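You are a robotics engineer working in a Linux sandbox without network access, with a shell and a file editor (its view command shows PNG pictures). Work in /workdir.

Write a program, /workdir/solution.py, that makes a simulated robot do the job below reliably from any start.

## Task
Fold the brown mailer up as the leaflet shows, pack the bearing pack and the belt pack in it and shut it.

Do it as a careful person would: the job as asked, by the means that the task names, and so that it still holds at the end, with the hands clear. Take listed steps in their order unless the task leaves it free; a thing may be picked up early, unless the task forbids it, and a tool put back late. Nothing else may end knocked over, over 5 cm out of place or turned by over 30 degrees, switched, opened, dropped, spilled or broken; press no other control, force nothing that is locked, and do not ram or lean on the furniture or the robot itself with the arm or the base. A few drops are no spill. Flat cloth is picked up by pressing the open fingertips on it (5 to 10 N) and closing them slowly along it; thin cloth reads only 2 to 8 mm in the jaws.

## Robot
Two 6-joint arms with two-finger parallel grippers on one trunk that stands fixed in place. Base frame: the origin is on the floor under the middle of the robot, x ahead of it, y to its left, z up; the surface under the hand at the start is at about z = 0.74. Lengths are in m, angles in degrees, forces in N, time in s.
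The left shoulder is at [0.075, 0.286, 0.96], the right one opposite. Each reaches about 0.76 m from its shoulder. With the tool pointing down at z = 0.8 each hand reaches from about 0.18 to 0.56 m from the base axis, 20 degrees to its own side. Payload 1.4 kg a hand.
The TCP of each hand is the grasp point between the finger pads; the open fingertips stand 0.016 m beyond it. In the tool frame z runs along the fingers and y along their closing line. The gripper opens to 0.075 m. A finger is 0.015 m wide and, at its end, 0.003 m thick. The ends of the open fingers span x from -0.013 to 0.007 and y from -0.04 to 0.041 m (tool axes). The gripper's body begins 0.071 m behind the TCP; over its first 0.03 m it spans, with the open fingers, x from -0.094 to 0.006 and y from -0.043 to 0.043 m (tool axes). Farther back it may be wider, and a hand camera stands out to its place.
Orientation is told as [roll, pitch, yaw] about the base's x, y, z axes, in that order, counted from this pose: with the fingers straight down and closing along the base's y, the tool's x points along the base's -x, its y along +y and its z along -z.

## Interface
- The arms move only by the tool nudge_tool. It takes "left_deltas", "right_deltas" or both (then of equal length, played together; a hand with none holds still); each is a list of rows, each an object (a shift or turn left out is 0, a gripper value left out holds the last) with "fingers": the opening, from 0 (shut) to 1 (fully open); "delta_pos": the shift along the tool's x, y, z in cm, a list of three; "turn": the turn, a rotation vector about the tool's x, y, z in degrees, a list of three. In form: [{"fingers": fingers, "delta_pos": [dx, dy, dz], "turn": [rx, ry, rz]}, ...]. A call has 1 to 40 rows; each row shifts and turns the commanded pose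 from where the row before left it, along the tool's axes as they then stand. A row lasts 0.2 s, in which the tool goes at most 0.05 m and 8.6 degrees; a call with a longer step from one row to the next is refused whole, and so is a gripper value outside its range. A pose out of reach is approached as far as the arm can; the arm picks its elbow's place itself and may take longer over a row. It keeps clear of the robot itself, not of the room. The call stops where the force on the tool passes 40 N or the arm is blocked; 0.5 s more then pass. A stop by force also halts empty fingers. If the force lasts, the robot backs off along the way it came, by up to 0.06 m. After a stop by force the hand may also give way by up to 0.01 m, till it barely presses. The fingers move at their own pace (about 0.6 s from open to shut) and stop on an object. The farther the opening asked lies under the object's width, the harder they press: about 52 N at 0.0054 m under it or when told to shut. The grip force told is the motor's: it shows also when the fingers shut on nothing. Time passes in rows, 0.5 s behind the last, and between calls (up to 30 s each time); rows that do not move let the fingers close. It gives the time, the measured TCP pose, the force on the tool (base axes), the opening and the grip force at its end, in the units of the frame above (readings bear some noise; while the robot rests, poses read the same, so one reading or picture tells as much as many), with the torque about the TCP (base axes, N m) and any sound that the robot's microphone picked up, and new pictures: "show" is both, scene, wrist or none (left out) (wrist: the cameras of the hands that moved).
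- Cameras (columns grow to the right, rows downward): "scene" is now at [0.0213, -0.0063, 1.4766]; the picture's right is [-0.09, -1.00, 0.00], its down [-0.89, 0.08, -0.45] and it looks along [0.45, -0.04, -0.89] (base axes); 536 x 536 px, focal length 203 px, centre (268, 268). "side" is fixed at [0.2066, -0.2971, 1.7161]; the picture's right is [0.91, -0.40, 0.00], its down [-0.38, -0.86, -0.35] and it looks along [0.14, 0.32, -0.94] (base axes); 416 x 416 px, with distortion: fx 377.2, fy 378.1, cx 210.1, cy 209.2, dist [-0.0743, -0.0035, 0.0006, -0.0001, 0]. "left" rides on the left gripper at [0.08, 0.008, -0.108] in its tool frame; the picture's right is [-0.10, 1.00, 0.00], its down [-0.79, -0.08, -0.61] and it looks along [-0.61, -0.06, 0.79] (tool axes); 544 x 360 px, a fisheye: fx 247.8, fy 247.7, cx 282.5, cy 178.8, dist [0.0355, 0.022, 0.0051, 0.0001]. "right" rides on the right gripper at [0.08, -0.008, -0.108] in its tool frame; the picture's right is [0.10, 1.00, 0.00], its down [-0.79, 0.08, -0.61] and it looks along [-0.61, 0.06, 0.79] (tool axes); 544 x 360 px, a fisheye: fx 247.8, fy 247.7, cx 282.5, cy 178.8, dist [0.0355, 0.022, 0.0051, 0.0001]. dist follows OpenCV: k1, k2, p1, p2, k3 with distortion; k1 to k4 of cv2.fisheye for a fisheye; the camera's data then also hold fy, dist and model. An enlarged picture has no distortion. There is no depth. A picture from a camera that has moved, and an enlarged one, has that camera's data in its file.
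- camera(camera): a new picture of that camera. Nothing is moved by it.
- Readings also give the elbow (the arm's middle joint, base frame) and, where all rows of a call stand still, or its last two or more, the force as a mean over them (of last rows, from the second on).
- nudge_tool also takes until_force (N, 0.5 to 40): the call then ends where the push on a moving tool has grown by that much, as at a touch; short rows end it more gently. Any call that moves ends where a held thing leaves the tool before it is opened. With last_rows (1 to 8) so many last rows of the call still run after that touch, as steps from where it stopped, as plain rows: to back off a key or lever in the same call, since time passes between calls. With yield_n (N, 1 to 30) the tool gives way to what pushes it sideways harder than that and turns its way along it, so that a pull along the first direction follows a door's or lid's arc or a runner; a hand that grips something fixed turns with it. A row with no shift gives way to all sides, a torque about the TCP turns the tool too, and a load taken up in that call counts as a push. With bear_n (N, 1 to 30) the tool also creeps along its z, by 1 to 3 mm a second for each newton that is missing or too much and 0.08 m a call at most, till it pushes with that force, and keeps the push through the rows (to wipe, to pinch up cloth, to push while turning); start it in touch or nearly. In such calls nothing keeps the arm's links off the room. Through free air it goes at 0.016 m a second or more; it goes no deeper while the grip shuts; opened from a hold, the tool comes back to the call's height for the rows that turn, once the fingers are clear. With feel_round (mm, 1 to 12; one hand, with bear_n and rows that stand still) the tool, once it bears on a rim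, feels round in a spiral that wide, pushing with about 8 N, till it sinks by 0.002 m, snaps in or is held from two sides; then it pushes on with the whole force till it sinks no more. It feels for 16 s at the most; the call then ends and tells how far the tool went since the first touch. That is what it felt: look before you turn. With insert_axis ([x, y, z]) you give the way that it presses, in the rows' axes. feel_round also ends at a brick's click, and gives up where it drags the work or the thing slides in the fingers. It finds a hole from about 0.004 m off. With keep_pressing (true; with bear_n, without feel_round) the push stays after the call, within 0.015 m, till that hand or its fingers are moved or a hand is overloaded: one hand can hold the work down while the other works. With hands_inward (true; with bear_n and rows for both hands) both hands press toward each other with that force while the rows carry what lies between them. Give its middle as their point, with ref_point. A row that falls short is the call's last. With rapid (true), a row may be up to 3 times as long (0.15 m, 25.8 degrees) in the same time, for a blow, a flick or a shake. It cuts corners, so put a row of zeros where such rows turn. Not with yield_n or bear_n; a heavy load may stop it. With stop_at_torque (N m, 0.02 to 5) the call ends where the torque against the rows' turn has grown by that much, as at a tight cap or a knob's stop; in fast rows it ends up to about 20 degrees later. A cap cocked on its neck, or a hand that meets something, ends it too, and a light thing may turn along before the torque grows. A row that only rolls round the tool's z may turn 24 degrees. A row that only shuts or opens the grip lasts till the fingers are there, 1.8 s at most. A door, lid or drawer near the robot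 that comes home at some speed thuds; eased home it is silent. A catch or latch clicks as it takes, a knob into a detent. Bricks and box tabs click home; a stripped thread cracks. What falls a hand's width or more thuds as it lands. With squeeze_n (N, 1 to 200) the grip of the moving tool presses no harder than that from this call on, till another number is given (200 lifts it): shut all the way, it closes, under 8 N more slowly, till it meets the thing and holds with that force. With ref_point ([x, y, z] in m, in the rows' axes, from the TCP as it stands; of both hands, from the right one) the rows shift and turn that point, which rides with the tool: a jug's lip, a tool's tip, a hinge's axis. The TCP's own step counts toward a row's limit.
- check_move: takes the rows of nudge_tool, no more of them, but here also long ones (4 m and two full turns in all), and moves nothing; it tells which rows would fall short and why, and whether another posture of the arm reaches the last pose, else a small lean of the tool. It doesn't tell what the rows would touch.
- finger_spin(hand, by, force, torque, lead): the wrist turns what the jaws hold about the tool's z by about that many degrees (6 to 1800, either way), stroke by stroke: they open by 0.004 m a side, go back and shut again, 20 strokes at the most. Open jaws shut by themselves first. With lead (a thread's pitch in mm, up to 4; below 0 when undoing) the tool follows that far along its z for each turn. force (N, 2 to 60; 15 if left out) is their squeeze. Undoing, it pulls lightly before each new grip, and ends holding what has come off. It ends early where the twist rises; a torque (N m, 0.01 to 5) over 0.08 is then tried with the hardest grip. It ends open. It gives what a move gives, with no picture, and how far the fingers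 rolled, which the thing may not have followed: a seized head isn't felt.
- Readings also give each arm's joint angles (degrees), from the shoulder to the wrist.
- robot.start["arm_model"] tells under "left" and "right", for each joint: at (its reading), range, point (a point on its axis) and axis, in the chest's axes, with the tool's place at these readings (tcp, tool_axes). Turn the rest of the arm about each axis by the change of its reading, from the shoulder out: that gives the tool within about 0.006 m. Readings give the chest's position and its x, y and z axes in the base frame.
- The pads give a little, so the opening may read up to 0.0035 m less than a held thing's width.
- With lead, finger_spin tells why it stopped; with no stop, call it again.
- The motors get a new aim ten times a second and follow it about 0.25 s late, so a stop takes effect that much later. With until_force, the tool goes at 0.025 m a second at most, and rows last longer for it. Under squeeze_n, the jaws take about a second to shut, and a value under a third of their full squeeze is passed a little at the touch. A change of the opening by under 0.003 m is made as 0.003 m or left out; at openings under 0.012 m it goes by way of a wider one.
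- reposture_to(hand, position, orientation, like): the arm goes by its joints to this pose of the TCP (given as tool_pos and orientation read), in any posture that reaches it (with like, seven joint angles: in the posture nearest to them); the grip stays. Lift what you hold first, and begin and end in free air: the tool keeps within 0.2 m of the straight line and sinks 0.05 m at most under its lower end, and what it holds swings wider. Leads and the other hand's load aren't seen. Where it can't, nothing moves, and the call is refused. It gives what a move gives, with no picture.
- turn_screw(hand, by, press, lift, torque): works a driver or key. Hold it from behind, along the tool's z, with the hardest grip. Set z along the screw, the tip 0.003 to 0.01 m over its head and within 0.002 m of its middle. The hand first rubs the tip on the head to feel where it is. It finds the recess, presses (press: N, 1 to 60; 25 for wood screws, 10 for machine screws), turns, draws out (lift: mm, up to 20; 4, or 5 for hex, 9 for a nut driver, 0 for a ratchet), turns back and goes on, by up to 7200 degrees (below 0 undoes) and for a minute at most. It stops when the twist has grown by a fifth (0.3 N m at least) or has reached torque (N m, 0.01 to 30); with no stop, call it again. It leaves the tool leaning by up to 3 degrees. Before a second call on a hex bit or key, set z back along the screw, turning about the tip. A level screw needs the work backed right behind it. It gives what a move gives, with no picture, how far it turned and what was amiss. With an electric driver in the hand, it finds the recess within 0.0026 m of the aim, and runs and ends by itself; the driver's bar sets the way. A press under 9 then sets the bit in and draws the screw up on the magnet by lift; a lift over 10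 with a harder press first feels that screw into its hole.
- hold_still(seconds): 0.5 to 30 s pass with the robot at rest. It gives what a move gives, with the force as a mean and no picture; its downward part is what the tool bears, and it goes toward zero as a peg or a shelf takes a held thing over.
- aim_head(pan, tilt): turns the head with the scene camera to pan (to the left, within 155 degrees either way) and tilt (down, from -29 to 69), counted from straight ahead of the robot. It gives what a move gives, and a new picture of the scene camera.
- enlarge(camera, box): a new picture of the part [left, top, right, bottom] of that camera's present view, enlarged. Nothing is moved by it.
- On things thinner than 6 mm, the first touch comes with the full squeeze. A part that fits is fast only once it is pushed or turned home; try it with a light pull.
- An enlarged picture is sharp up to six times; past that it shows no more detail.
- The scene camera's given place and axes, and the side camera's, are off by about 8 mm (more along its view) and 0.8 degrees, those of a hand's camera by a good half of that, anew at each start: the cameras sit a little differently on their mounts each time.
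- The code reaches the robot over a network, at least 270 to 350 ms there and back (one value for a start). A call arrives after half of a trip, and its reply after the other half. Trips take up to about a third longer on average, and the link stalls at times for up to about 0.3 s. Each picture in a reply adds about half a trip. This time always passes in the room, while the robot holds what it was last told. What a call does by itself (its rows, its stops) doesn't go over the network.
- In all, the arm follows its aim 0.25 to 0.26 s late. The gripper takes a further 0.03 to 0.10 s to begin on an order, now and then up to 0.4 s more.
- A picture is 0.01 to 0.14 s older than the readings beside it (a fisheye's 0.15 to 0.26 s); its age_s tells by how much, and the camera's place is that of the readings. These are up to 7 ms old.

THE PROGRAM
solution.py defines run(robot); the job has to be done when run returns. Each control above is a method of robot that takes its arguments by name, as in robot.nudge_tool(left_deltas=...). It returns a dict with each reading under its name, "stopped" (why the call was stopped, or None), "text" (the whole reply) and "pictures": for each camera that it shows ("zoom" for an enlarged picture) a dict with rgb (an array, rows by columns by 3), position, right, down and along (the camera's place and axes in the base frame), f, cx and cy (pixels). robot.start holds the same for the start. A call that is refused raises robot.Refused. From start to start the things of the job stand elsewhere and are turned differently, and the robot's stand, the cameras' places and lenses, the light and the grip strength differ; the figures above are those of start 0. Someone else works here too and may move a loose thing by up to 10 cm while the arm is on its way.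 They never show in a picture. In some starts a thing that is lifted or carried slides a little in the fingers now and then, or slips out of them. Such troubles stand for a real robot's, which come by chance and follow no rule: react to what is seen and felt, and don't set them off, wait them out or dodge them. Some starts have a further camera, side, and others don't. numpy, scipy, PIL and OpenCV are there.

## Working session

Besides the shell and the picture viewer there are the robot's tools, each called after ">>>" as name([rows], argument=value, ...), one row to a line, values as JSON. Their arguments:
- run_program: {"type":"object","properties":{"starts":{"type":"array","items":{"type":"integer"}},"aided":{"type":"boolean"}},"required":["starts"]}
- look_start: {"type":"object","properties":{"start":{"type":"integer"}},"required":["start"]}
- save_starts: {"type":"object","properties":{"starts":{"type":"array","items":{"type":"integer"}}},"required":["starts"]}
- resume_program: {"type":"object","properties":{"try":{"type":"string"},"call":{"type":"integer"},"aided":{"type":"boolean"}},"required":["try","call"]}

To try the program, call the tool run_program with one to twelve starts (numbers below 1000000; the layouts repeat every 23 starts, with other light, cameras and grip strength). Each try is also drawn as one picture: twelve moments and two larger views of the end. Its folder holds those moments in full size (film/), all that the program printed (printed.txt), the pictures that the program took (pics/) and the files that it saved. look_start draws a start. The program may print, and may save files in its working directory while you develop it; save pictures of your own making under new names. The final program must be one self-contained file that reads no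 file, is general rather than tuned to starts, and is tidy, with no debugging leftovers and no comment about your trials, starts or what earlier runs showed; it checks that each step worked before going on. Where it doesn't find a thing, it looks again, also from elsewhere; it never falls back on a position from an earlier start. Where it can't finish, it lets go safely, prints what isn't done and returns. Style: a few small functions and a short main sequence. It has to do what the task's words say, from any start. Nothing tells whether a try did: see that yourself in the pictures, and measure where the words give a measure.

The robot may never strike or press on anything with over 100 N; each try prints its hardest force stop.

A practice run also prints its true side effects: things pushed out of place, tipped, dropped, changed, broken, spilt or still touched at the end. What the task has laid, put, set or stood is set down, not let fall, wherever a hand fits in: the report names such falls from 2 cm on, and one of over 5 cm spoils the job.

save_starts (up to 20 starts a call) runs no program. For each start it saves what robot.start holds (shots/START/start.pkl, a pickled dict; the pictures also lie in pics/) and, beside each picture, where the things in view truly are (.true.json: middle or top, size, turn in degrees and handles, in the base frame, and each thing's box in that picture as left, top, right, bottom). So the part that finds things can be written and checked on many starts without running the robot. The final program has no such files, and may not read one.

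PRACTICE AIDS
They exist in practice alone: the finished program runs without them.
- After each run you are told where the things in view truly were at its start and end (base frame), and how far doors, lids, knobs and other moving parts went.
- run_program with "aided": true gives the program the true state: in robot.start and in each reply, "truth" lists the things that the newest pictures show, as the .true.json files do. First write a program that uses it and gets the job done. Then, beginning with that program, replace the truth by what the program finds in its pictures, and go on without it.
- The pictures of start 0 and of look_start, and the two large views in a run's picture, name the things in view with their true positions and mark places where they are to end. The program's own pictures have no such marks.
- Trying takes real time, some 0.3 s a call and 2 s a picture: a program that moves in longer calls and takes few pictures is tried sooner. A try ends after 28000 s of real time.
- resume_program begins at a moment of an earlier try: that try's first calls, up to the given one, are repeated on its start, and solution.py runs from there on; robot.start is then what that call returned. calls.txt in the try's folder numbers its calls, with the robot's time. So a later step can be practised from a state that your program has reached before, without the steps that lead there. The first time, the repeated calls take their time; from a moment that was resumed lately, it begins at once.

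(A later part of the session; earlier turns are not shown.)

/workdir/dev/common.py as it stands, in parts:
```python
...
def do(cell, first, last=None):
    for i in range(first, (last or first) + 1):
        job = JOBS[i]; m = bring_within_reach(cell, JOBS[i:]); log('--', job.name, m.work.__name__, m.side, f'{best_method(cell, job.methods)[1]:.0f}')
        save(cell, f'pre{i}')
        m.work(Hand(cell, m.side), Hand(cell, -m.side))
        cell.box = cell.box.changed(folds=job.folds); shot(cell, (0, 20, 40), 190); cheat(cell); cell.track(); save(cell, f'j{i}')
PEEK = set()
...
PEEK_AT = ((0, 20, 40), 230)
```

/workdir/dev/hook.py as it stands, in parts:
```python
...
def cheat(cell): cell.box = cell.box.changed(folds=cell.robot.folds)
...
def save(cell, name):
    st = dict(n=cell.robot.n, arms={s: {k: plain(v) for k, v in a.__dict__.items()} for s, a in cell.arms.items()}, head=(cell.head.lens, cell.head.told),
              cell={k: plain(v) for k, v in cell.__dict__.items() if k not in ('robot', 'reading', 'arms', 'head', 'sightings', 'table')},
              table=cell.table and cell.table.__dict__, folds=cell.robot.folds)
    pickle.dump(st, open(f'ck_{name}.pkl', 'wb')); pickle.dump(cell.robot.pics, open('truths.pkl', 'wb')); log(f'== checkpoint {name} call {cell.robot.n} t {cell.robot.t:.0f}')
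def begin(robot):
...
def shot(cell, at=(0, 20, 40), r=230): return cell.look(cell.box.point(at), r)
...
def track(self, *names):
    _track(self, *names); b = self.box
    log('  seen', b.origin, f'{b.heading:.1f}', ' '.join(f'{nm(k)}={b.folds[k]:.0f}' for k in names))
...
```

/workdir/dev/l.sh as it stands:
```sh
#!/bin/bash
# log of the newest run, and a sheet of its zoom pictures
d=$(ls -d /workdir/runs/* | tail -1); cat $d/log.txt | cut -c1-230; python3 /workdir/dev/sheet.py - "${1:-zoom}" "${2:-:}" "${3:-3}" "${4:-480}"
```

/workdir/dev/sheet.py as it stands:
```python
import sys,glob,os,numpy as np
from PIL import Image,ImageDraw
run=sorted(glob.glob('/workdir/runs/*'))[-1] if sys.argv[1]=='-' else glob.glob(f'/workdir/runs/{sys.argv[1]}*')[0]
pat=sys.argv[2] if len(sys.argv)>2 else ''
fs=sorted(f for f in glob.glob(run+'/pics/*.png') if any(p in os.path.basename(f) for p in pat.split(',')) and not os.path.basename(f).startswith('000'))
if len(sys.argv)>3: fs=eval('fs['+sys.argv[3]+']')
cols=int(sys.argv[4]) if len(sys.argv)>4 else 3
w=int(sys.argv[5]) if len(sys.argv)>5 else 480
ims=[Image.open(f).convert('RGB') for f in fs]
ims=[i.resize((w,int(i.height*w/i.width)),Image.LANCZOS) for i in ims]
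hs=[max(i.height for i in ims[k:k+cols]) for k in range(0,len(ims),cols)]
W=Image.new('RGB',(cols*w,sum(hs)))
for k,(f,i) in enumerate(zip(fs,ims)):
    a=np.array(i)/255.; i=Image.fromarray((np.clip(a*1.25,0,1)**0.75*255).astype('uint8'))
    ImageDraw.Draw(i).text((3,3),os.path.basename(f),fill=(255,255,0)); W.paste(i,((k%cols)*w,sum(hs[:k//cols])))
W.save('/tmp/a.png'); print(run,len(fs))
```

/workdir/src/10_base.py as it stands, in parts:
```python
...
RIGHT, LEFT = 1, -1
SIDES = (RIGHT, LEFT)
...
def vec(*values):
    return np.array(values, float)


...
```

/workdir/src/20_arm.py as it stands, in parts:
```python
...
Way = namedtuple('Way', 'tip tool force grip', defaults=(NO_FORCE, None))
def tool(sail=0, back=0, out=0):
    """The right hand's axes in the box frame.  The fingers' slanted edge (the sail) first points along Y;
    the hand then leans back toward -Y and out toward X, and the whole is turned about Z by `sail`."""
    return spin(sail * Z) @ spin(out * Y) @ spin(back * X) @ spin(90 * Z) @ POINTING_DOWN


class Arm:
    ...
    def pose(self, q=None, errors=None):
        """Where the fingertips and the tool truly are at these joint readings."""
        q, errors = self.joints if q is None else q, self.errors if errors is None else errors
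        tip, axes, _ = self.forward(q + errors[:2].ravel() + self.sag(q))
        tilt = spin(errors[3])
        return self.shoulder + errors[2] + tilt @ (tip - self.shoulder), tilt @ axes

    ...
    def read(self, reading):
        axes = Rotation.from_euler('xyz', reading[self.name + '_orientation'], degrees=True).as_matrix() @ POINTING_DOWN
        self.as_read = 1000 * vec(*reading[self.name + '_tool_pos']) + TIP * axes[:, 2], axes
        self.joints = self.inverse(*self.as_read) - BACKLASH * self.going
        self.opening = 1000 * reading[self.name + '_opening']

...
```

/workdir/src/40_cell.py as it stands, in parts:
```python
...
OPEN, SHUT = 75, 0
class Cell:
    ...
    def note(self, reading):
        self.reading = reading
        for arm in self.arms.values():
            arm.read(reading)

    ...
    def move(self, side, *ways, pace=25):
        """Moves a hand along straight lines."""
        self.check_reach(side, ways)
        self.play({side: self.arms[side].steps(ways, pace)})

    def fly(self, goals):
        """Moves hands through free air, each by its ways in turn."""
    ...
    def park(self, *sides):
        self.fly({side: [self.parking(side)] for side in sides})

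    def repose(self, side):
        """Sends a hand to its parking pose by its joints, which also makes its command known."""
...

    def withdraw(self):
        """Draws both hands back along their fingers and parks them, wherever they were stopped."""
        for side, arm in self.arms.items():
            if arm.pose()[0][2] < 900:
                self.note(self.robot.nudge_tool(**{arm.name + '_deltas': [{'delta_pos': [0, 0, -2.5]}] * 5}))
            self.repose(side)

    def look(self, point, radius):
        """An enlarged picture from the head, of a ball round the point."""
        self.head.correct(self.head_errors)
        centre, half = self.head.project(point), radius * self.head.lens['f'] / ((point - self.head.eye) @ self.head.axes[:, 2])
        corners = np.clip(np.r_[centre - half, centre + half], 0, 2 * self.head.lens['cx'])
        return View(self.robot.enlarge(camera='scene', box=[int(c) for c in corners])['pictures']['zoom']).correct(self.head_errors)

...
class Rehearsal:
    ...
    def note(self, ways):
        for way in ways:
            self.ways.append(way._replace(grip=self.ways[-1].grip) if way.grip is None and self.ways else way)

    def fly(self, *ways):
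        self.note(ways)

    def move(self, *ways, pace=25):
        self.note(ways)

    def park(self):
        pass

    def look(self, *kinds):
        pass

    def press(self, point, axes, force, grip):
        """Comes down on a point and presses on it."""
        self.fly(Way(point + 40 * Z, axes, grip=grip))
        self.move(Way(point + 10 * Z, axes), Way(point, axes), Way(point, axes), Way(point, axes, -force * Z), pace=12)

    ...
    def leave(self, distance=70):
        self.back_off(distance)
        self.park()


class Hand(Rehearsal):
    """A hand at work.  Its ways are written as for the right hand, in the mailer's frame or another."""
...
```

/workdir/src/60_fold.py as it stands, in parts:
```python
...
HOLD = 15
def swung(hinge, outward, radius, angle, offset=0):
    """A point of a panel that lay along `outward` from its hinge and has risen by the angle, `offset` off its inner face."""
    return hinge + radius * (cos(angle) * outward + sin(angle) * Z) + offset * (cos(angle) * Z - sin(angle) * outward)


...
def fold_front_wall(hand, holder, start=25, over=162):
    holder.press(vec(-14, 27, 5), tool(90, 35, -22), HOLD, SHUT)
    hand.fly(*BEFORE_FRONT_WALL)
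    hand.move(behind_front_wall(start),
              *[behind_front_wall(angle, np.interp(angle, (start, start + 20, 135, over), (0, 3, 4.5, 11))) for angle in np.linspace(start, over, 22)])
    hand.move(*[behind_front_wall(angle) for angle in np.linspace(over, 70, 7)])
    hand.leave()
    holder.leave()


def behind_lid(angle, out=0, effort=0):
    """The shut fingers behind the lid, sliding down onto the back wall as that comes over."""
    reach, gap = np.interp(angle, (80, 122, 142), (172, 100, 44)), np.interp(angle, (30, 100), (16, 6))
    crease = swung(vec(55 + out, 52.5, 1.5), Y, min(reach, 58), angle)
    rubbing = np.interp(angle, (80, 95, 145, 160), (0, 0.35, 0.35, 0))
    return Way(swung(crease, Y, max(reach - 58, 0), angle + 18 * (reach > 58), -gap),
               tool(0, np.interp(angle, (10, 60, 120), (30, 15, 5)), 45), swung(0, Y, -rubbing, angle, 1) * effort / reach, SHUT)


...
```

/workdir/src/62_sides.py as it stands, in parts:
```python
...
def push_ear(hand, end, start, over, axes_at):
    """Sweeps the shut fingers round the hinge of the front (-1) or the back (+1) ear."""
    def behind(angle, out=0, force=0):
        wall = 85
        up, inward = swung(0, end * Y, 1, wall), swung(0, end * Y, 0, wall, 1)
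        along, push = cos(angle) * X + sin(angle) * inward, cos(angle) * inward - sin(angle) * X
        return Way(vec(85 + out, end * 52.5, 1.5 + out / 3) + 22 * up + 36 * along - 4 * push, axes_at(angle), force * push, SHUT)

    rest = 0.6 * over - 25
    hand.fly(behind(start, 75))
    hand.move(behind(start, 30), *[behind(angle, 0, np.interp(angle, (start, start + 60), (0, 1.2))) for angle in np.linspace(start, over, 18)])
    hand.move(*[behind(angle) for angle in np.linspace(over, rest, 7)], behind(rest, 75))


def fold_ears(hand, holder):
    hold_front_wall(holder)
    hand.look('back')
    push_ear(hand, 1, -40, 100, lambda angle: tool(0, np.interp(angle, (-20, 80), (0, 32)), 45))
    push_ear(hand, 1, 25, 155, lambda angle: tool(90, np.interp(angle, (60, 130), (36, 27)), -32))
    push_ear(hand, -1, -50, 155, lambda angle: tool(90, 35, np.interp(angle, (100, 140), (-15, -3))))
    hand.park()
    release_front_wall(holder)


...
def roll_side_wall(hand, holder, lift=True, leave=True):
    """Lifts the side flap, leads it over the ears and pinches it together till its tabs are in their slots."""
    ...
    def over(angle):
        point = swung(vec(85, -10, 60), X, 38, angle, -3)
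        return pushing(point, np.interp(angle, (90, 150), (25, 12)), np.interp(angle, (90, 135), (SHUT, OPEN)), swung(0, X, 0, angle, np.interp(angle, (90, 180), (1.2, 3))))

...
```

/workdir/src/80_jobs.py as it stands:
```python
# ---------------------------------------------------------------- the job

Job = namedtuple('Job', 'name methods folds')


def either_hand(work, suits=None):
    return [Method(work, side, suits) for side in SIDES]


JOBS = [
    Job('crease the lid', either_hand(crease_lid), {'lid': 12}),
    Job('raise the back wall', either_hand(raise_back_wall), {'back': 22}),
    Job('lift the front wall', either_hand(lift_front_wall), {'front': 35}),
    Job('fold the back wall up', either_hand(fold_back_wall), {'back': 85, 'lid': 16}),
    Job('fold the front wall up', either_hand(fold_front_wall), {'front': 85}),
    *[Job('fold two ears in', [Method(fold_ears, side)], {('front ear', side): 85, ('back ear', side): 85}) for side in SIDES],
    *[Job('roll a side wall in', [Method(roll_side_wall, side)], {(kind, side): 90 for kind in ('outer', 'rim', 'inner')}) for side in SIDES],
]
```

View /tmp/a.png

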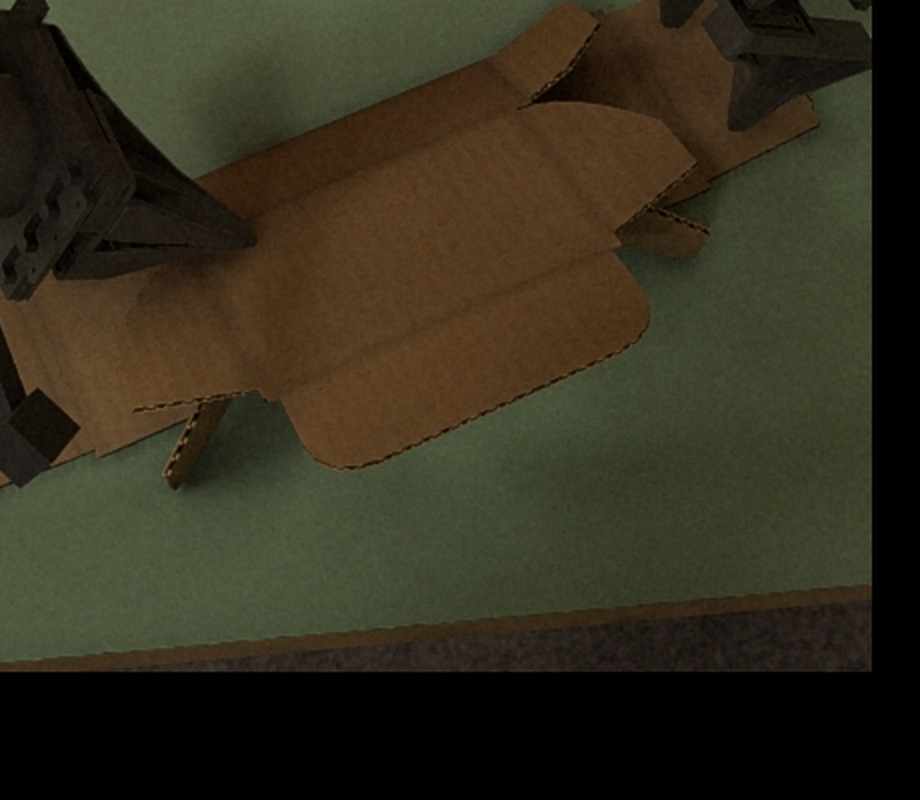

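```bash
cd /workdir; cut -c1-250 runs/029*/log.txt | tail -22; grep -n "effort\|def behind\|def sweep\|def fold_back" -A3 runs/029*/solution.py | tail -40
```

```text
58 137s r aim [ 312. -143.  190.] err [ 1.3 -1.3 -2.2] F [-1.  4.  2.] o 0.0
59 140s l aim [-210.    0.   59.] err [-0.4 -0.6 -1.8] F [ 1. -1. -2.] o 50.0
60 144s l aim [-287. -175.  190.] err [-0.1  1.6 -1.4] F [1. 5. 2.] o 50.0
  [61] TRUE [0.386, -0.001, 0.742] -4.0 tilt 0 
  seen [384.7   3.9 739.6] 357.0 back=82
== checkpoint back call 61 t 144
62 148s l aim [-150.   -0.   45.] err [ 0.3 -5.3 -2.2] F [-1. -5.  1.] o 50.0
63 151s l aim [-150.   -0.    5.] err [-0.1 -4.9 -2.8] F [-1.  1. 22.] o 50.0
64 155s r aim [ 40. -83.  50.] err [-1.   0.7 -1.3] F [-1.  1.  3.] o 74.9
65 158s r aim [ 40. -83.  10.] err [ 5.9 -6.4 -8.6] F [-1.  1.  4.] o 74.9
66 160s r aim [ 40. -74.  11.] err [12.7  5.8 -4.9] F [ 4. -8. -2.] o 74.9
  [67] TRUE [0.388, -0.001, 0.743] -3.0 tilt 1 
68 165s r aim [ 40. -40.  64.] err [ 19.3  -9.6 -20.3] F [-0. -7. -4.] o 74.9
  [69] TRUE [0.403, 0.001, 0.772] 2.0 tilt 13 rimL=6 innerL=4 outerL=2
70 167s r aim [ 40. -70.  56.] err [ 1.6 -1.5 -2.6] F [-5.  4. -2.] o 74.9
71 169s r aim [ 70. -86. 117.] err [-0.2 -0.7 -3.5] F [-4.  1. -0.] o 74.9
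72 173s r aim [ 312. -144.  190.] err [-0.2 -2.3 -5.7] F [-1. -1. -3.] o 74.9
73 175s l aim [-195.    0.   59.] err [ 1.7 -3.1 -2.5] F [ 1. -1. -4.] o 50.0
74 179s l aim [-287. -175.  190.] err [-0.1 -0.   0.3] F [2. 4. 2.] o 50.0
  [75] TRUE [0.401, -0.003, 0.742] 1.0 tilt 0 
  seen [404.    3.3 739.6] 361.0 back=82 front=20
== checkpoint front1 call 75 t 179
882:    def behind(angle, out=0):
883-        radius, gap = np.interp(angle, (125, 150), (172, 125)), np.interp(angle, (30, 110), (20, 7))
884-        return Way(swung(hinge + out * X, Y, radius, angle, -gap), tool(0, np.interp(angle, (20, 70, 130), (30, 15, 5)), 45), grip=SHUT)
885-
```

```bash
cd /workdir; cut -c1-250 runs/029*/log.txt | head -18; sed -n 878,897p runs/029*/solution.py
```

```text
52 116s l aim [-165.    0.   45.] err [-1.5 -3.2 -0.6] F [-0. -5.  1.] o 50.0
53 119s l aim [-165.    0.    5.] err [-2.4 -6.3 -2.7] F [-2.  3. 22.] o 50.0
54 123s r aim [165. 216.  58.] err [ 3.  -0.8 -4.1] F [ 1. -8.  2.] o 0.0
55 129s r aim [ 55. -61.  55.] err [-4.9  4.3  9.2] F [1. 3. 6.] o 0.0
  [56] TRUE [0.386, -0.001, 0.742] -4.0 tilt 0 lid=26 backEL=-4
57 134s r aim [165. 124. 159.] err [ 3.3 -1.3 -3.5] F [-1. -2. -4.] o 0.0
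58 137s r aim [ 312. -143.  190.] err [ 1.3 -1.3 -2.2] F [-1.  4.  2.] o 0.0
59 140s l aim [-210.    0.   59.] err [-0.4 -0.6 -1.8] F [ 1. -1. -2.] o 50.0
60 144s l aim [-287. -175.  190.] err [-0.1  1.6 -1.4] F [1. 5. 2.] o 50.0
  [61] TRUE [0.386, -0.001, 0.742] -4.0 tilt 0 
  seen [384.7   3.9 739.6] 357.0 back=82
== checkpoint back call 61 t 144
62 148s l aim [-150.   -0.   45.] err [ 0.3 -5.3 -2.2] F [-1. -5.  1.] o 50.0
63 151s l aim [-150.   -0.    5.] err [-0.1 -4.9 -2.8] F [-1.  1. 22.] o 50.0
64 155s r aim [ 40. -83.  50.] err [-1.   0.7 -1.3] F [-1.  1.  3.] o 74.9
65 158s r aim [ 40. -83.  10.] err [ 5.9 -6.4 -8.6] F [-1.  1.  4.] o 74.9
66 160s r aim [ 40. -74.  11.] err [12.7  5.8 -4.9] F [ 4. -8. -2.] o 74.9
  [67] TRUE [0.388, -0.001, 0.743] -3.0 tilt 1 
def raise_back_wall(cell, start, over):
    hand, holder, hinge = Hand(cell, RIGHT), Hand(cell, LEFT), vec(55, 52.5, 1.5)
    holder.press(vec(165, 0, 5), tool(90, 40), HOLD, 50)

    def behind(angle, out=0):
        radius, gap = np.interp(angle, (125, 150), (172, 125)), np.interp(angle, (30, 110), (20, 7))
        return Way(swung(hinge + out * X, Y, radius, angle, -gap), tool(0, np.interp(angle, (20, 70, 130), (30, 15, 5)), 45), grip=SHUT)

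    hand.fly(behind(start, 110))
    hand.move(*[behind(angle) for angle in np.linspace(start, over, 18)])
    shot(cell)
    hand.move(*[behind(angle) for angle in np.linspace(over, 70, 9)], behind(70, 110))
    cell.park(RIGHT)
    holder.leave()




def lift_edge(hand, hinge, outward, radius, axes, top, force):
    """Catches a panel's edge on a finger pad and leads it up along its arc.  The pad keeps pressing toward the hinge."""
```

```bash
cd /workdir; python3 - <<'E'
p='src/60_fold.py'; s=open(p).read()
s=s.replace("holder.press(vec(-14, 27, 5), tool(90, 35, -22), HOLD, SHUT)","holder.press(vec(-14, 30, 5), tool(90, 35), HOLD, SHUT)")
open(p,'w').write(s)
p='src/80_jobs.py'; s=open(p).read()
a="    Job('fold the front wall up', either_hand(fold_front_wall), {'front': 85}),\n"; b="    Job('fold the back wall up', either_hand(fold_back_wall), {'back': 85, 'lid': 16}),\n"
s=s.replace(b+a,a+b)
open(p,'w').write(s)
E
cat > dev/x.py <<'E'
def run(robot):
    cell = begin(robot); cheat(cell); cell.track()
    hand, holder = Hand(cell, LEFT), Hand(cell, RIGHT)
    holder.press(vec(165, 0, 5), tool(90, 38), HOLD, 60)
    hand.fly(behind_lid(10, 110))
    hand.move(behind_lid(10), *[behind_lid(angle, 0, np.interp(angle, (20, 50, 135), (0, 150, 200))) for angle in np.linspace(10, 122, 20)]); shot(cell, r=150)
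    def on_wall(angle, reach, force, rub=0):
        return Way(swung(vec(55, 52.5, 1.5), Y, reach, angle, -5), tool(0, 5, 45), swung(0, Y, -rub, angle, force), SHUT)
    hand.move(on_wall(124, 60, 2.5, 1), on_wall(128, 42, 3, 1.3), on_wall(132, 36, 4, 1), on_wall(134, 38, 4)); shot(cell, r=150)
    for angle, force in ((145, 9), (152, 13), (158, 17), (162, 21)):
        hand.move(on_wall(angle, 42, force)); shot(cell, r=150)
    hand.move(*[on_wall(a, 42, 0) for a in (150, 130, 110, 90, 70, 60)], behind_lid(60, 110)); shot(cell)
    hand.park(); holder.leave(); cheat(cell); cell.track(); save(cell, 'j4')
    PEEK.update(('push_ear',))
    do(cell, 5)
E
python3 dev/mk.py dev/x.py 053 pre4
```

```text
resume 053_start0 call 127
dry run: worst margin 11 ('right', array([208.,  -0.,  60.])) lowest body [28, 'right', array([165.,   0.,   5.])]
```

>>> resume_program(try="053_start0", call=127, aided=true)

```text
start 0: the program crashed; ended at 345 s after 19 calls; force stops 0; side effects: none; picture: runs/054_start0/film.png
truly, at the start (base frame, m): brown mailer middle [0.391, -0.078, 0.741], turned -73.0 degrees; bearing pack middle [0.341, 0.198, 0.748], turned -30.0 degrees; brown mailer inside top [0.395, -0.077, 0.743], turned -73.0 degrees; belt pack middle [0.318, -0.303, 0.748], turned -83.0 degrees; brown mailer right front ear middle [0.347, -0.205, 0.741], turned to -0.0 degrees (shut 90.0, open 0.0); brown mailer left front ear middle [0.283, 0.001, 0.741], turned to -0.0 degrees (shut 90.0, open 0.0); brown mailer left inner wall middle [0.337, 0.095, 0.741], turned to 0.0 degrees (shut 90.0, open 0.0); brown mailer left wall top middle [0.347, 0.065, 0.741], turned to 0.0 degrees (shut 90.0, open 0.0); brown mailer right outer wall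 middle [0.426, -0.19, 0.741], turned to -0.0 degrees (shut 90.0, open 0.0); brown mailer right wall top middle [0.436, -0.221, 0.741], turned to 0.0 degrees (shut 90.0, open 0.0); brown mailer left outer wall middle [0.356, 0.034, 0.741], turned to -0.0 degrees (shut 90.0, open 0.0); brown mailer front wall middle [0.314, -0.102, 0.741], turned to 0.0 degrees (shut 90.0, open 0.0); brown mailer right inner wall middle [0.445, -0.252, 0.741], turned to 0.0 degrees (shut 90.0, open 0.0); brown mailer left back ear middle [0.436, 0.049, 0.741], turned to 0.0 degrees (shut 90.0, open 0.0); brown mailer right back ear middle [0.5, -0.157, 0.741], turned to 0.0 degrees (shut 90.0, open 0.0); brown mailer back wall middle [0.469, -0.054, 0.741], turned to -0.0 degrees (shut 90.0, open 0.0)
truly, at the end (base frame, m): brown mailer middle [0.347, 0.098, 0.741], turned -58.0 degrees; bearing pack middle [0.301, 0.347, 0.748], turned 11.0 degrees; brown mailer inside top [0.35, 0.1, 0.743], turned -58.0 degrees; belt pack middle [0.671, -0.308, 0.748], turned -1.0 degrees; brown mailer left lid wing middle [0.334, 0.206, 0.851], turned to 0.2 degrees (shut 90.0, open 0.0); brown mailer left inner wall middle [0.249, 0.251, 0.742], turned to 0.2 degrees (shut 90.0, open 0.0); brown mailer left wall top middle [0.266, 0.224, 0.742], turned to -0.0 degrees (shut 90.0, open 0.0); brown mailer left back ear middle [0.343, 0.22, 0.77], turned to -29.9 degrees (shut 90.0, open 0.0); brown mailer left front ear middle [0.233, 0.15, 0.767], turned to -27.2 degrees (shut 90.0, open 0.0); brown mailer left outer wall middle [0.284, 0.197, 0.742], turned to 0.0 degrees (shut 90.0, open 0.0); brown mailer tuck flap middle [0.382, 0.12, 0.926], turned to 0.7 degrees (shut 90.0, open 0.0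); brown mailer lid middle [0.386, 0.123, 0.85], turned to 1.3 degrees (shut 90.0, open 0.0); brown mailer back wall middle [0.39, 0.125, 0.771], turned to 92.2 degrees (shut 90.0, open 0.0); brown mailer front wall middle [0.298, 0.067, 0.77], turned to 79.2 degrees (shut 90.0, open 0.0); silicone sock middle [0.323, 0.498, 0.75], turned -90.0 degrees; brown mailer right lid wing middle [0.439, 0.04, 0.851], turned to 0.2 degrees (shut 90.0, open 0.0)
truly, parts that move: brown mailer right front ear turns from 90 (shut) to 0 (open) degrees: -0 at the start, -47.3 to 0.2 on the way, -35.3 at the end; brown mailer left front ear turns from 90 (shut) to 0 (open) degrees: -0 at the start, -47.3 to 0.1 on the way, -27.2 at the end; brown mailer left inner wall turns from 90 (shut) to 0 (open) degrees: 0 at the start, 0 to 0.2 on the way, 0.2 at the end; brown mailer left wall top turns from 90 (shut) to 0 (open) degrees: 0 at the start, -0.1 to 0 on the way, -0 at the end; brown mailer right outer wall turns from 90 (shut) to 0 (open) degrees: -0 at the start, -0 to 0.1 on the way, 0 at the end; brown mailer right wall top turns from 90 (shut) to 0 (open) degrees: 0 at the start, -0.7 to 0 on the way, -0.6 at the end; brown mailer left outer wall turns from 90 (shut) to 0 (open) degrees: -0 at the start, -0 to 0.8 on the way, 0 at the end; brown mailer front wall turns from 90 (shut) to 0 (open) degrees: 0 at the start, 0 to 152.9 on the way, 79.2 at the end
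Traceback (most recent call last):
  File "solution.py", line 1373, in run
    hand.move(on_wall(angle, 42, force)); shot(cell, r=150)
    ~~~~~~~~~^^^^^^^^^^^^^^^^^^^^^^^^^^^
  File "solution.py", line 1358, in hmove
    _hmove(self, *ways, **kw)
    ~~~~~~^^^^^^^^^^^^^^^^^^^
  File "solution.py", line 683, in move
    self.cell.move(self.side, *self.placed(ways), pace=pace)
    ~~~~~~~~~~~~~~^^^^^^^^^^^^^^^^^^^^^^^^^^^^^^^^^^^^^^^^^^
  File "solution.py", line 563, in move
    self.play({side: self.arms[side].steps(ways, pace)})
    ~~~~~~~~~^^^^^^^^^^^^^^^^^^^^^^^^^^^^^^^^^^^^^^^^^^^
  File "solution.py", line 1300, in play
    _play(self, steps, **kw)
    ~~~~~^^^^^^^^^^^^^^^^^^^
  File "solution.py", line 554, in play
    raise Failed(f'a move was cut short: {reply["stopped"] or "out of reach"}')
<run_path>.Failed: a move was cut short: stopped in row 3 (left hand): the arm was blocked; the commanded pose is now the measured one
```

```bash
cd /workdir; dev/l.sh zoom 1: 5 330
```

```text
  [128] TRUE [0.419, 0.026, 0.742] 21.0 tilt 0 front=84 frontEL=-35 frontER=-35
  seen [420.4  20.3 740.3] 20.4 
129 313s r aim [165.   0.  45.] err [ 3.8 -2.  -3.9] F [-2. -8.  1.] o 60.0 
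130 316s r aim [165.   0.   5.] err [ 4.7 -2.8 -1.2] F [ 1. -4. 23.] o 59.6 
131 319s l aim [-165.  218.   51.] err [ 0.2 -2.1 -3.8] F [-1. -6.  3.] o 0.0 
132 326s l aim [-55.  -7.  82.] err [ -2.1 -10.7  -3.5] F [0. 1. 5.] o 0.0 
  [133] TRUE [0.419, 0.026, 0.741] 21.0 tilt 0 lid=26
134 328s l aim [-55.  30.  32.] err [  2.7 -15.5   6.7] F [2. 3. 6.] o 0.0 
  [135] TRUE [0.419, 0.026, 0.741] 21.0 tilt 0 back=138 lid=17 backEL=-4 backER=-4
136 330s l aim [-55.  21.  30.] err [  0.7 -12.9   3.8] F [-1.  7. 11.] o 0.0 
  [137] TRUE [0.419, 0.026, 0.741] 21.0 tilt 0 back=143 backEL=-13 backER=-13
138 332s l aim [-55.  18.  26.] err [ -0.2 -14.6   3.2] F [-1.  7. 18.] o 0.0 
  [139] TRUE [0.419, 0.026, 0.741] 21.0 tilt 0 back=148 front=81 lid=9 backEL=-24 backER=-24
140 335s l aim [-55.  15.  22.] err [ -1.8 -16.6  -1.3] F [-1.  9. 23.] o 0.0 
  [141] TRUE [0.419, 0.026, 0.741] 21.0 tilt 0 back=151 front=79 lid=3 backEL=-36 backER=-36
  !! 142 stopped in row 3 (left hand): the arm was blocked; the commanded pose is now the measured one []
/workdir/runs/054_start0 6
```

View /tmp/a.png

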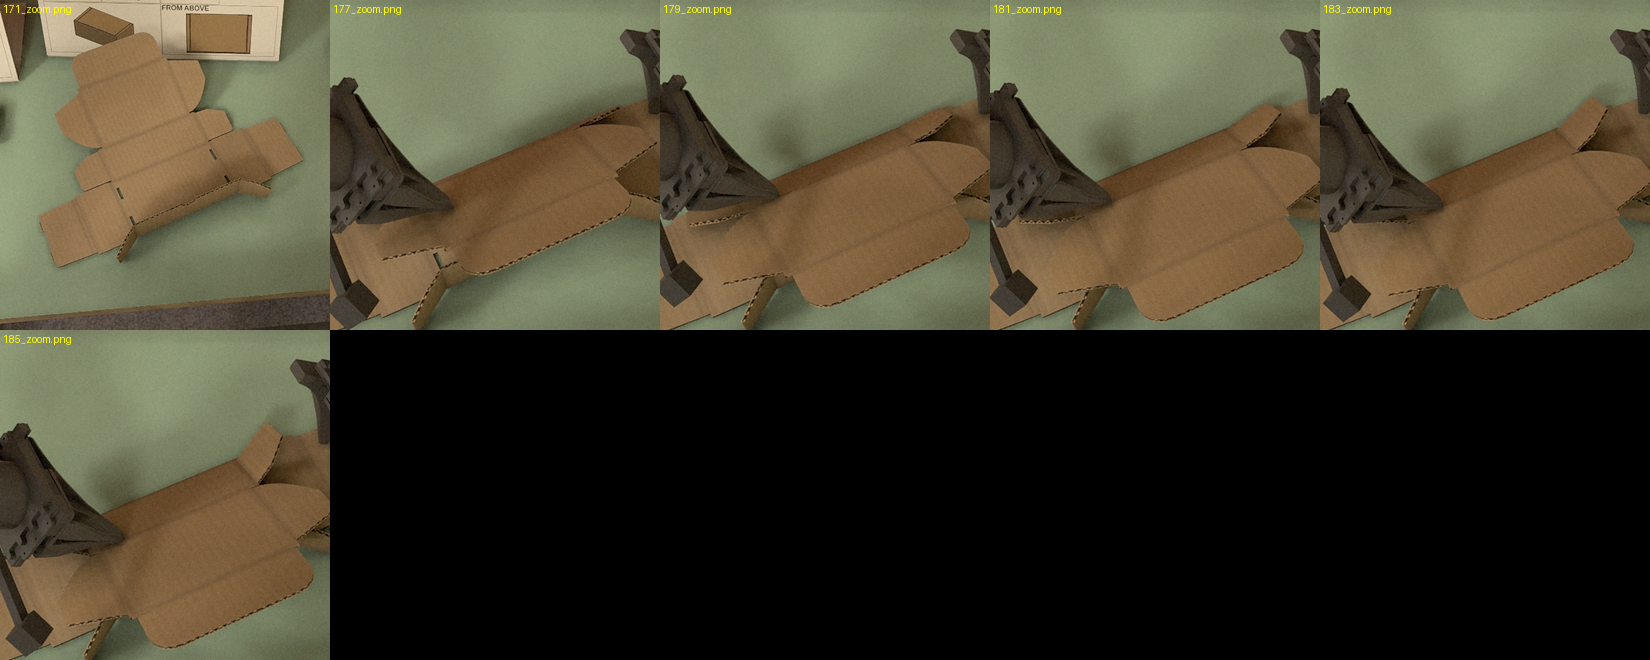

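```bash
cd /workdir
python3 - <<'E'
p='src/60_fold.py'; s=open(p).read()
i=s.index("def behind_lid"); s=s[:i]+'''def behind_lid(angle, out=0, force=0):
    """The shut fingers behind the lid, sliding down onto the back wall as that comes over."""
    reach, gap = np.interp(angle, (80, 120, 131), (172, 100, 38)), np.interp(angle, (30, 100), (16, 5))
    crease = swung(vec(55 + out, 52.5, 1.5), Y, min(reach, 58), angle)
    return Way(swung(crease, Y, max(reach - 58, 0), angle + 18 * (reach > 58), -gap), tool(0, np.interp(angle, (10, 60, 120), (30, 15, 5)), 45),
               swung(0, Y, -min(force / 3, 1.3) * (angle > 80), angle, force), SHUT)


def fold_back_wall(hand, holder, start=10):
    holder.press(vec(165, 0, 5), tool(90, 38), HOLD, 60)
    hand.fly(behind_lid(start, 110))
    hand.move(behind_lid(start), *[behind_lid(angle, 0, np.interp(angle, (20, 50, 80, 120, 132, 158), (0, 0.9, 1, 2.2, 4, 17)))
                                   for angle in (*np.linspace(start, 120, 20), *range(123, 160, 3), 159, 159)])
    hand.move(*[behind_lid(angle) for angle in np.linspace(158, 60, 13)], behind_lid(60, 110))
    hand.park()
    holder.leave()


'''
open(p,'w').write(s)
p='src/40_cell.py'; s=open(p).read()
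i=s.index("    def withdraw(self):"); j=s.index("    def look(self, point")
s=s[:i]+'''    def withdraw(self):
        """Lets go, draws both hands back along their fingers and parks them, wherever they were stopped."""
        for side, arm in self.arms.items():
            if arm.pose()[0][2] < 900:
                holding = 1 < arm.opening < 60 and self.reading[arm.name + '_grasp_force'] > 4
                rows = [{'fingers': min(arm.opening + 14, OPEN) / OPEN}] * 4 * holding + [{'delta_pos': [0, 0, -2.5]}] * 7
                self.note(self.robot.nudge_tool(**{arm.name + '_deltas': rows}))
        for side in SIDES:
            self.repose(side)

'''+s[j:]
open(p,'w').write(s)
E
cat > dev/x.py <<'E'
def run(robot):
    cell = begin(robot); cheat(cell); cell.track()
    PEEK.update(('push_ear','fold_back_wall'))
    global PEEK_AT; PEEK_AT = ((30, 0, 40), 150)
    do(cell, 4, 5)
E
python3 dev/mk.py dev/x.py 053 pre4
```

```text
resume 053_start0 call 127
dry run: worst margin 11 ('right', array([208.,  -0.,  60.])) lowest body [28, 'right', array([165.,   0.,   5.])]
```

>>> resume_program(try="053_start0", call=127, aided=true)

```text
start 0: the program ran to its end; ended at 432 s after 45 calls; force stops 0; side effects: none; picture: runs/055_start0/film.png
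truly, at the start (base frame, m): brown mailer middle [0.391, -0.078, 0.741], turned -73.0 degrees; bearing pack middle [0.341, 0.198, 0.748], turned -30.0 degrees; brown mailer inside top [0.395, -0.077, 0.743], turned -73.0 degrees; belt pack middle [0.318, -0.303, 0.748], turned -83.0 degrees; brown mailer right front ear middle [0.347, -0.205, 0.741], turned to -0.0 degrees (shut 90.0, open 0.0); brown mailer left front ear middle [0.283, 0.001, 0.741], turned to -0.0 degrees (shut 90.0, open 0.0); brown mailer left inner wall middle [0.337, 0.095, 0.741], turned to 0.0 degrees (shut 90.0, open 0.0); brown mailer left wall top middle [0.347, 0.065, 0.741], turned to 0.0 degrees (shut 90.0, open 0.0); brown mailer right outer wall middle [0.426, -0.19, 0.741], turned to -0.0 degrees (shut 90.0, open 0.0); brown mailer right wall top middle [0.436, -0.221, 0.741], turned to 0.0 degrees (shut 90.0, open 0.0); brown mailer left outer wall middle [0.356, 0.034, 0.741], turned to -0.0 degrees (shut 90.0, open 0.0); brown mailer front wall middle [0.314, -0.102, 0.741], turned to 0.0 degrees (shut 90.0, open 0.0); brown mailer right inner wall middle [0.445, -0.252, 0.741], turned to 0.0 degrees (shut 90.0, open 0.0); brown mailer left back ear middle [0.436, 0.049, 0.741], turned to 0.0 degrees (shut 90.0, open 0.0); brown mailer right back ear middle [0.5, -0.157, 0.741], turned to 0.0 degrees (shut 90.0, open 0.0); brown mailer back wall middle [0.469, -0.054, 0.741], turned to -0.0 degrees (shut 90.0, open 0.0)
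truly, at the end (base frame, m): brown mailer middle [0.38, 0.075, 0.741], turned -89.0 degrees; bearing pack middle [0.301, 0.347, 0.748], turned 11.0 degrees; brown mailer inside top [0.384, 0.075, 0.743], turned -89.0 degrees; belt pack middle [0.671, -0.308, 0.748], turned -1.0 degrees; brown mailer left front ear middle [0.31, 0.178, 0.768], turned to -34.7 degrees (shut 90.0, open 0.0); brown mailer left inner wall middle [0.377, 0.257, 0.742], turned to 0.1 degrees (shut 90.0, open 0.0); brown mailer left wall top middle [0.377, 0.225, 0.742], turned to -0.1 degrees (shut 90.0, open 0.0); brown mailer left lid wing middle [0.443, 0.175, 0.849], turned to 0.1 degrees (shut 90.0, open 0.0); brown mailer left outer wall middle [0.378, 0.193, 0.742], turned to 0.1 degrees (shut 90.0, open 0.0); silicone sock middle [0.323, 0.498, 0.75], turned -90.0 degrees; brown mailer front wall middle [0.325, 0.074, 0.77], turned to 84.1 degrees (shut 90.0, open 0.0); brown mailer left back ear middle [0.443, 0.183, 0.767], turned to -17.1 degrees (shut 90.0, open 0.0); brown mailer tuck flap middle [0.444, 0.077, 0.925], turned to 0.7 degrees (shut 90.0, open 0.0); brown mailer right inner wall middle [0.384, -0.106, 0.742], turned to 0.6 degrees (shut 90.0, open 0.0); brown mailer lid middle [0.445, 0.077, 0.849], turned to 13.1 degrees (shut 90.0, open 0.0); brown mailer right wall top middle [0.383, -0.075, 0.742], turned to -0.4 degrees (shut 90.0, open 0.0)
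truly, parts that move: brown mailer right front ear turns from 90 (shut) to 0 (open) degrees: -0 at the start, -35.3 to 162.8 on the way, 87.5 at the end; brown mailer left front ear turns from 90 (shut) to 0 (open) degrees: -0 at the start, -35.3 to -0 on the way, -34.7 at the end; brown mailer left inner wall turns from 90 (shut) to 0 (open) degrees: 0 at the start, 0 to 0.2 on the way, 0.1 at the end; brown mailer left wall top turns from 90 (shut) to 0 (open) degrees: 0 at the start, -0.1 to 0 on the way, -0.1 at the end; brown mailer right outer wall turns from 90 (shut) to 0 (open) degrees: -0 at the start, -0.3 to 0.2 on the way, 0.2 at the end; brown mailer right wall top turns from 90 (shut) to 0 (open) degrees: 0 at the start, -0.7 to 0 on the way, -0.4 at the end; brown mailer left outer wall turns from 90 (shut) to 0 (open) degrees: -0 at the start, -0 to 0.1 on the way, 0.1 at the end; brown mailer front wall turns from 90 (shut) to 0 (open) degrees: 0 at the start, 0 to 86.6 on the way, 84.1 at the end
```

```bash
cd /workdir; dev/l.sh zoom 7: 4 400
```

```text
  [128] TRUE [0.419, 0.026, 0.742] 21.0 tilt 0 front=84 frontEL=-35 frontER=-35
  seen [420.4  20.3 740.3] 20.4 
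-- fold the back wall up fold_back_wall -1 7
== checkpoint pre4 call 128 t 0
129 313s r aim [165.  -0.  45.] err [ 4.  -1.8 -2.4] F [ -2. -10.   1.] o 60.0 
130 316s r aim [165.  -0.   5.] err [ 4.8 -3.2 -1.2] F [ 2. -3. 23.] o 59.6 
131 320s l aim [-165.  218.   51.] err [ 0.3 -2.  -3.9] F [-1. -5.  3.] o 0.0 
133 330s l aim [-55.  19.  20.] err [ -2.6 -26.4   4.9] F [-3.  7. 26.] o 0.0 
  [134] TRUE [0.419, 0.026, 0.741] 21.0 tilt 0 back=150 front=79 lid=5 backEL=-31 backER=-31
135 337s l aim [-165.  116.  161.] err [ 0.5  1.9 -4.9] F [ 2.  7. -1.] o 0.0 
  [136] TRUE [0.418, 0.026, 0.742] 21.0 tilt 0 back=87 lid=13 backEL=-17 backER=-17
138 343s r aim [208.   0.  60.] err [0.6 1.3 3.3] F [-1. -1. -3.] o 60.0 
  [140] TRUE [0.418, 0.026, 0.742] 21.0 tilt 0 
  [141] TRUE [0.418, 0.026, 0.742] 21.0 tilt 0 
  seen [419.1  20.1 740.3] 20.8 
== checkpoint j4 call 141 t 347
  goal [377.8  67.8 740.3] -0 4
142 354s r aim [ 50. -63.  94.] err [ 2.5 -0.8  1.1] F [-0. -7.  0.] o 48.0 
143 357s r aim [ 38. -55.  34.] err [ 1.2 -2.5  1.3] F [ 0. -7.  2.] o 2.4 g 52
144 358s r aim [ 38. -55.  34.] err [ 1.1 -2.4  1.3] F [ 0. -6.  1.] o 2.4 g 52
145 362s r aim [-44. -87.  34.] err [1.7 5.1 1.7] F [-1.  6. -2.] o 2.4 g 52
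146 364s r aim [ 50. -63.  94.] err [2.3 0.8 0.6] F [-0. -1. -2.] o 36.4 
  [148] TRUE [0.383, 0.075, 0.741] 0.0 tilt 0 front=84
  seen [384.7  69.8 740.3] 0.0 
-- fold two ears in fold_ears 1 20
== checkpoint pre5 call 148 t 368
149 373s l aim [-50. -63.  94.] err [ 1.   0.  -1.4] F [-1.  0.  3.] o 48.0 
150 376s l aim [-38. -55.  34.] err [-1.4 -4.  -1.3] F [-3. -4.  2.] o 2.4 g 52
151 378s l aim [-38. -55.  34.] err [-3.2 -5.8 -3.3] F [-1.  2. 14.] o 2.4 g 52
  [152] TRUE [0.38, 0.075, 0.742] 1.0 tilt 0 back=82 front=87
  seen [382.1  69.5 740.3] 0.6 back=83
153 382s r aim [185.  81.  46.] err [-0.3 -4.4 -1.9] F [ 1. -8.  2.] o 0.0 
154 388s r aim [83. 18. 27.] err [-6.1  4.7  8.1] F [ 2. -2.  4.] o 0.0 
  [155] TRUE [0.38, 0.075, 0.742] 1.0 tilt 0 back=77
156 393s r aim [192.  37.  50.] err [ 2.2 -1.2 -1.6] F [-1.  6. -5.] o 0.0 
  [157] TRUE [0.38, 0.075, 0.742] 1.0 tilt 0 back=77
158 398s r aim [194.  43.  49.] err [ 3.  -1.4 -2.3] F [-1.  5. -4.] o 0.0 
159 403s r aim [54. 36. 25.] err [-3.7  6.1  8. ] F [ 4. -5.  2.] o 0.0 
  [160] TRUE [0.38, 0.075, 0.742] 1.0 tilt 0 back=77
161 407s r aim [177.  23.  51.] err [ 3.1 -1.2 -3.5] F [-3.  4. -5.] o 0.0 
  [162] TRUE [0.38, 0.075, 0.742] 1.0 tilt 0 back=77
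163 410s r aim [180. -84.  46.] err [ 1.7 -1.9 -4.4] F [-2.  6. -3.] o 0.0 
164 415s r aim [ 54. -36.  25.] err [-1.9 -1.8  1.7] F [0. 2. 4.] o 0.0 
  [165] TRUE [0.38, 0.075, 0.742] 1.0 tilt 0 back=77 frontER=163
166 419s r aim [177. -23.  51.] err [ 3.7 -2.7 -0.4] F [-4.  5. -4.] o 0.0 
  [167] TRUE [0.38, 0.075, 0.742] 1.0 tilt 0 back=77 frontER=88
169 427s l aim [-51. -60.  94.] err [-0.  -0.2 -1.4] F [ 2. -1. -3.] o 36.4 
  [171] TRUE [0.38, 0.075, 0.741] 1.0 tilt 0 front=84
  [172] TRUE [0.38, 0.075, 0.741] 1.0 tilt 0 
  seen [382.1  69.7 740.3] 0.7 
== checkpoint j5 call 172 t 431
/workdir/runs/055_start0 9
```

View /tmp/a.png

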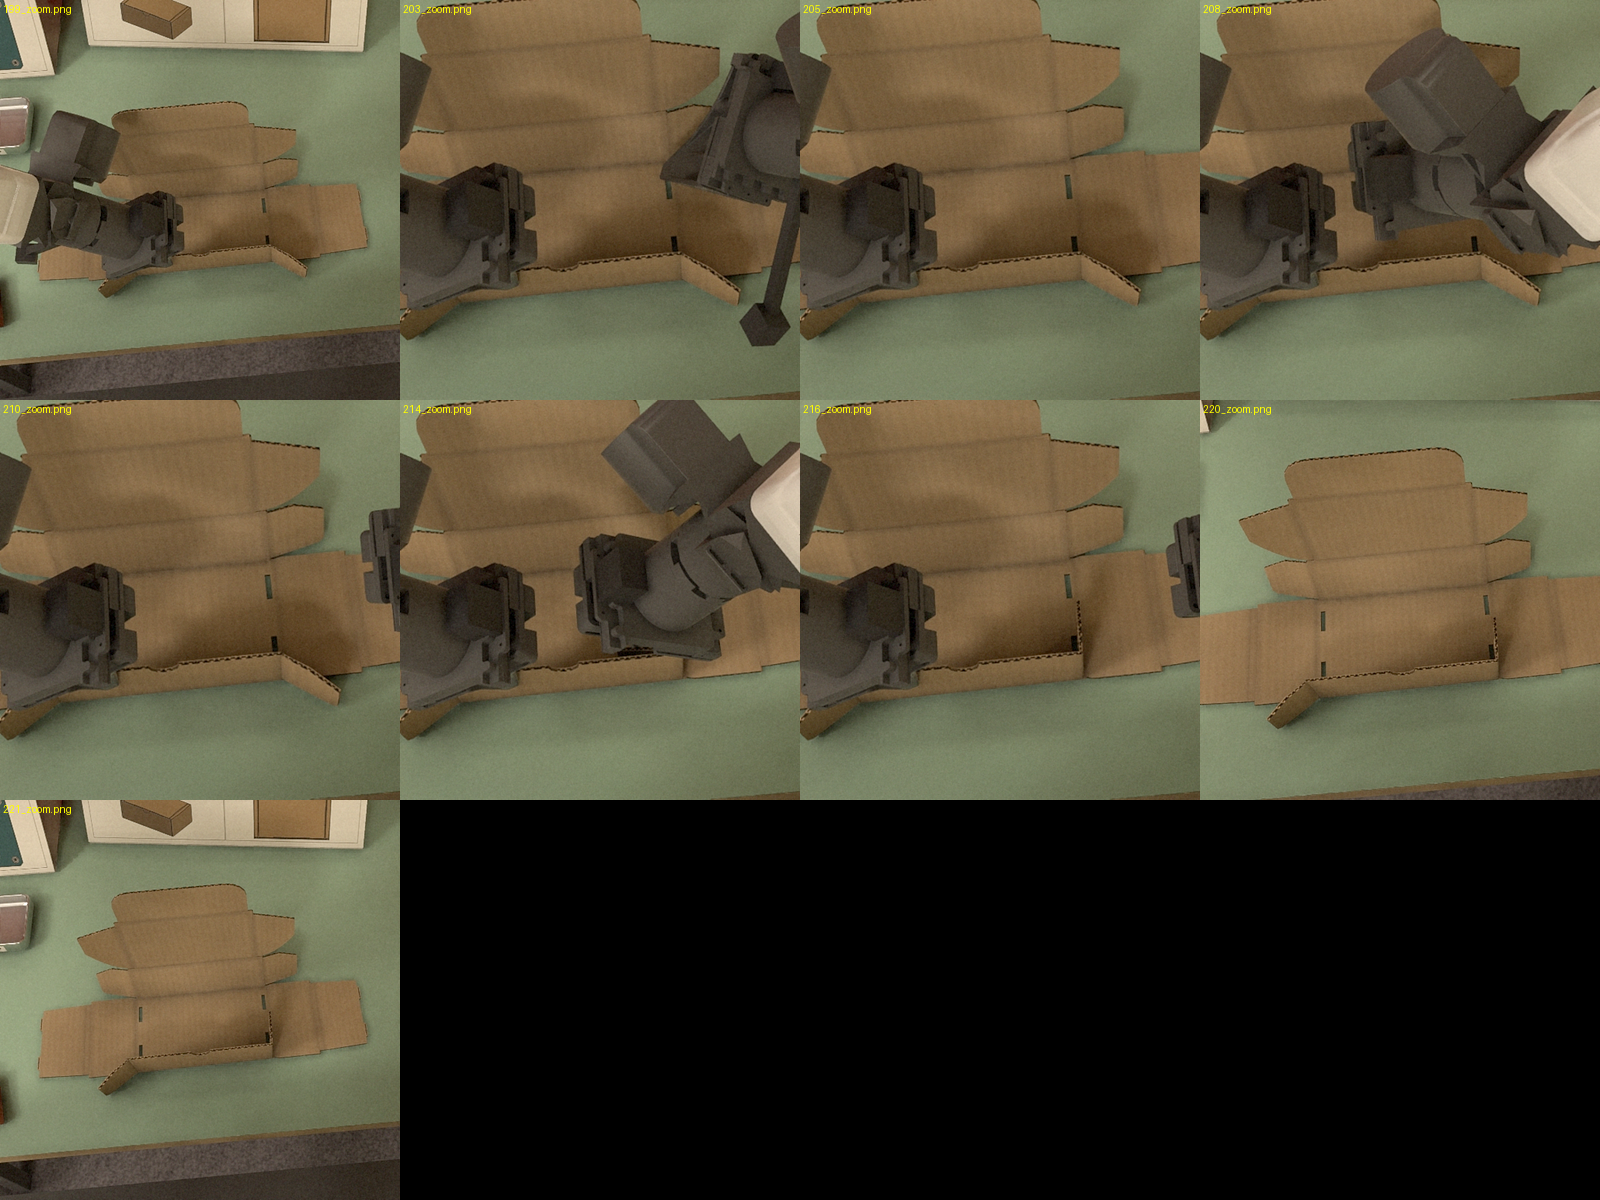

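```bash
cd /workdir; python3 - <<'E'
p='src/62_sides.py'; s=open(p).read()
s=s.replace("push_ear(hand, 1, -40, 100,","push_ear(hand, 1, -65, 100,").replace("push_ear(hand, -1, -50, 155","push_ear(hand, -1, -60, 155")
s=s.replace("wall = 85\n","wall = 85 if end < 0 else 80\n").replace("np.interp(angle, (start, start + 60), (0, 1.2))","np.interp(angle, (20, 80), (0, 1.2))")
open(p,'w').write(s)
E
cat > dev/x.py <<'E'
def run(robot):
    cell = begin(robot); cheat(cell); cell.track()
    do(cell, 5, 6)
    hand = Hand(cell, LEFT)
    roll_side_wall(hand, Hand(cell, RIGHT), lift=True, leave=False)
    cell.box = hand.frame; shot(cell); cheat(cell); save(cell, 'loose')
    for grip in (30, 22, 17, 13):
        hand.move(Way(vec(90 - grip / 2, -10, 24), tool(0, 35), grip=grip)); shot(cell, r=130)
    save(cell, 'snug')
    hand.move(Way(vec(85, -10, 24), tool(0, 35), grip=9)); shot(cell, r=130)
    hand.move(Way(vec(85, -10, 24), tool(0, 35), -6 * Z, grip=9)); shot(cell, r=130)
E
python3 dev/mk.py dev/x.py 055 pre5
```

```text
resume 055_start0 call 148
dry run: worst margin 16 ('left', array([-100.,  -87.,   21.])) lowest body [25, 'left', array([-188.,  -20.,    7.])]
```

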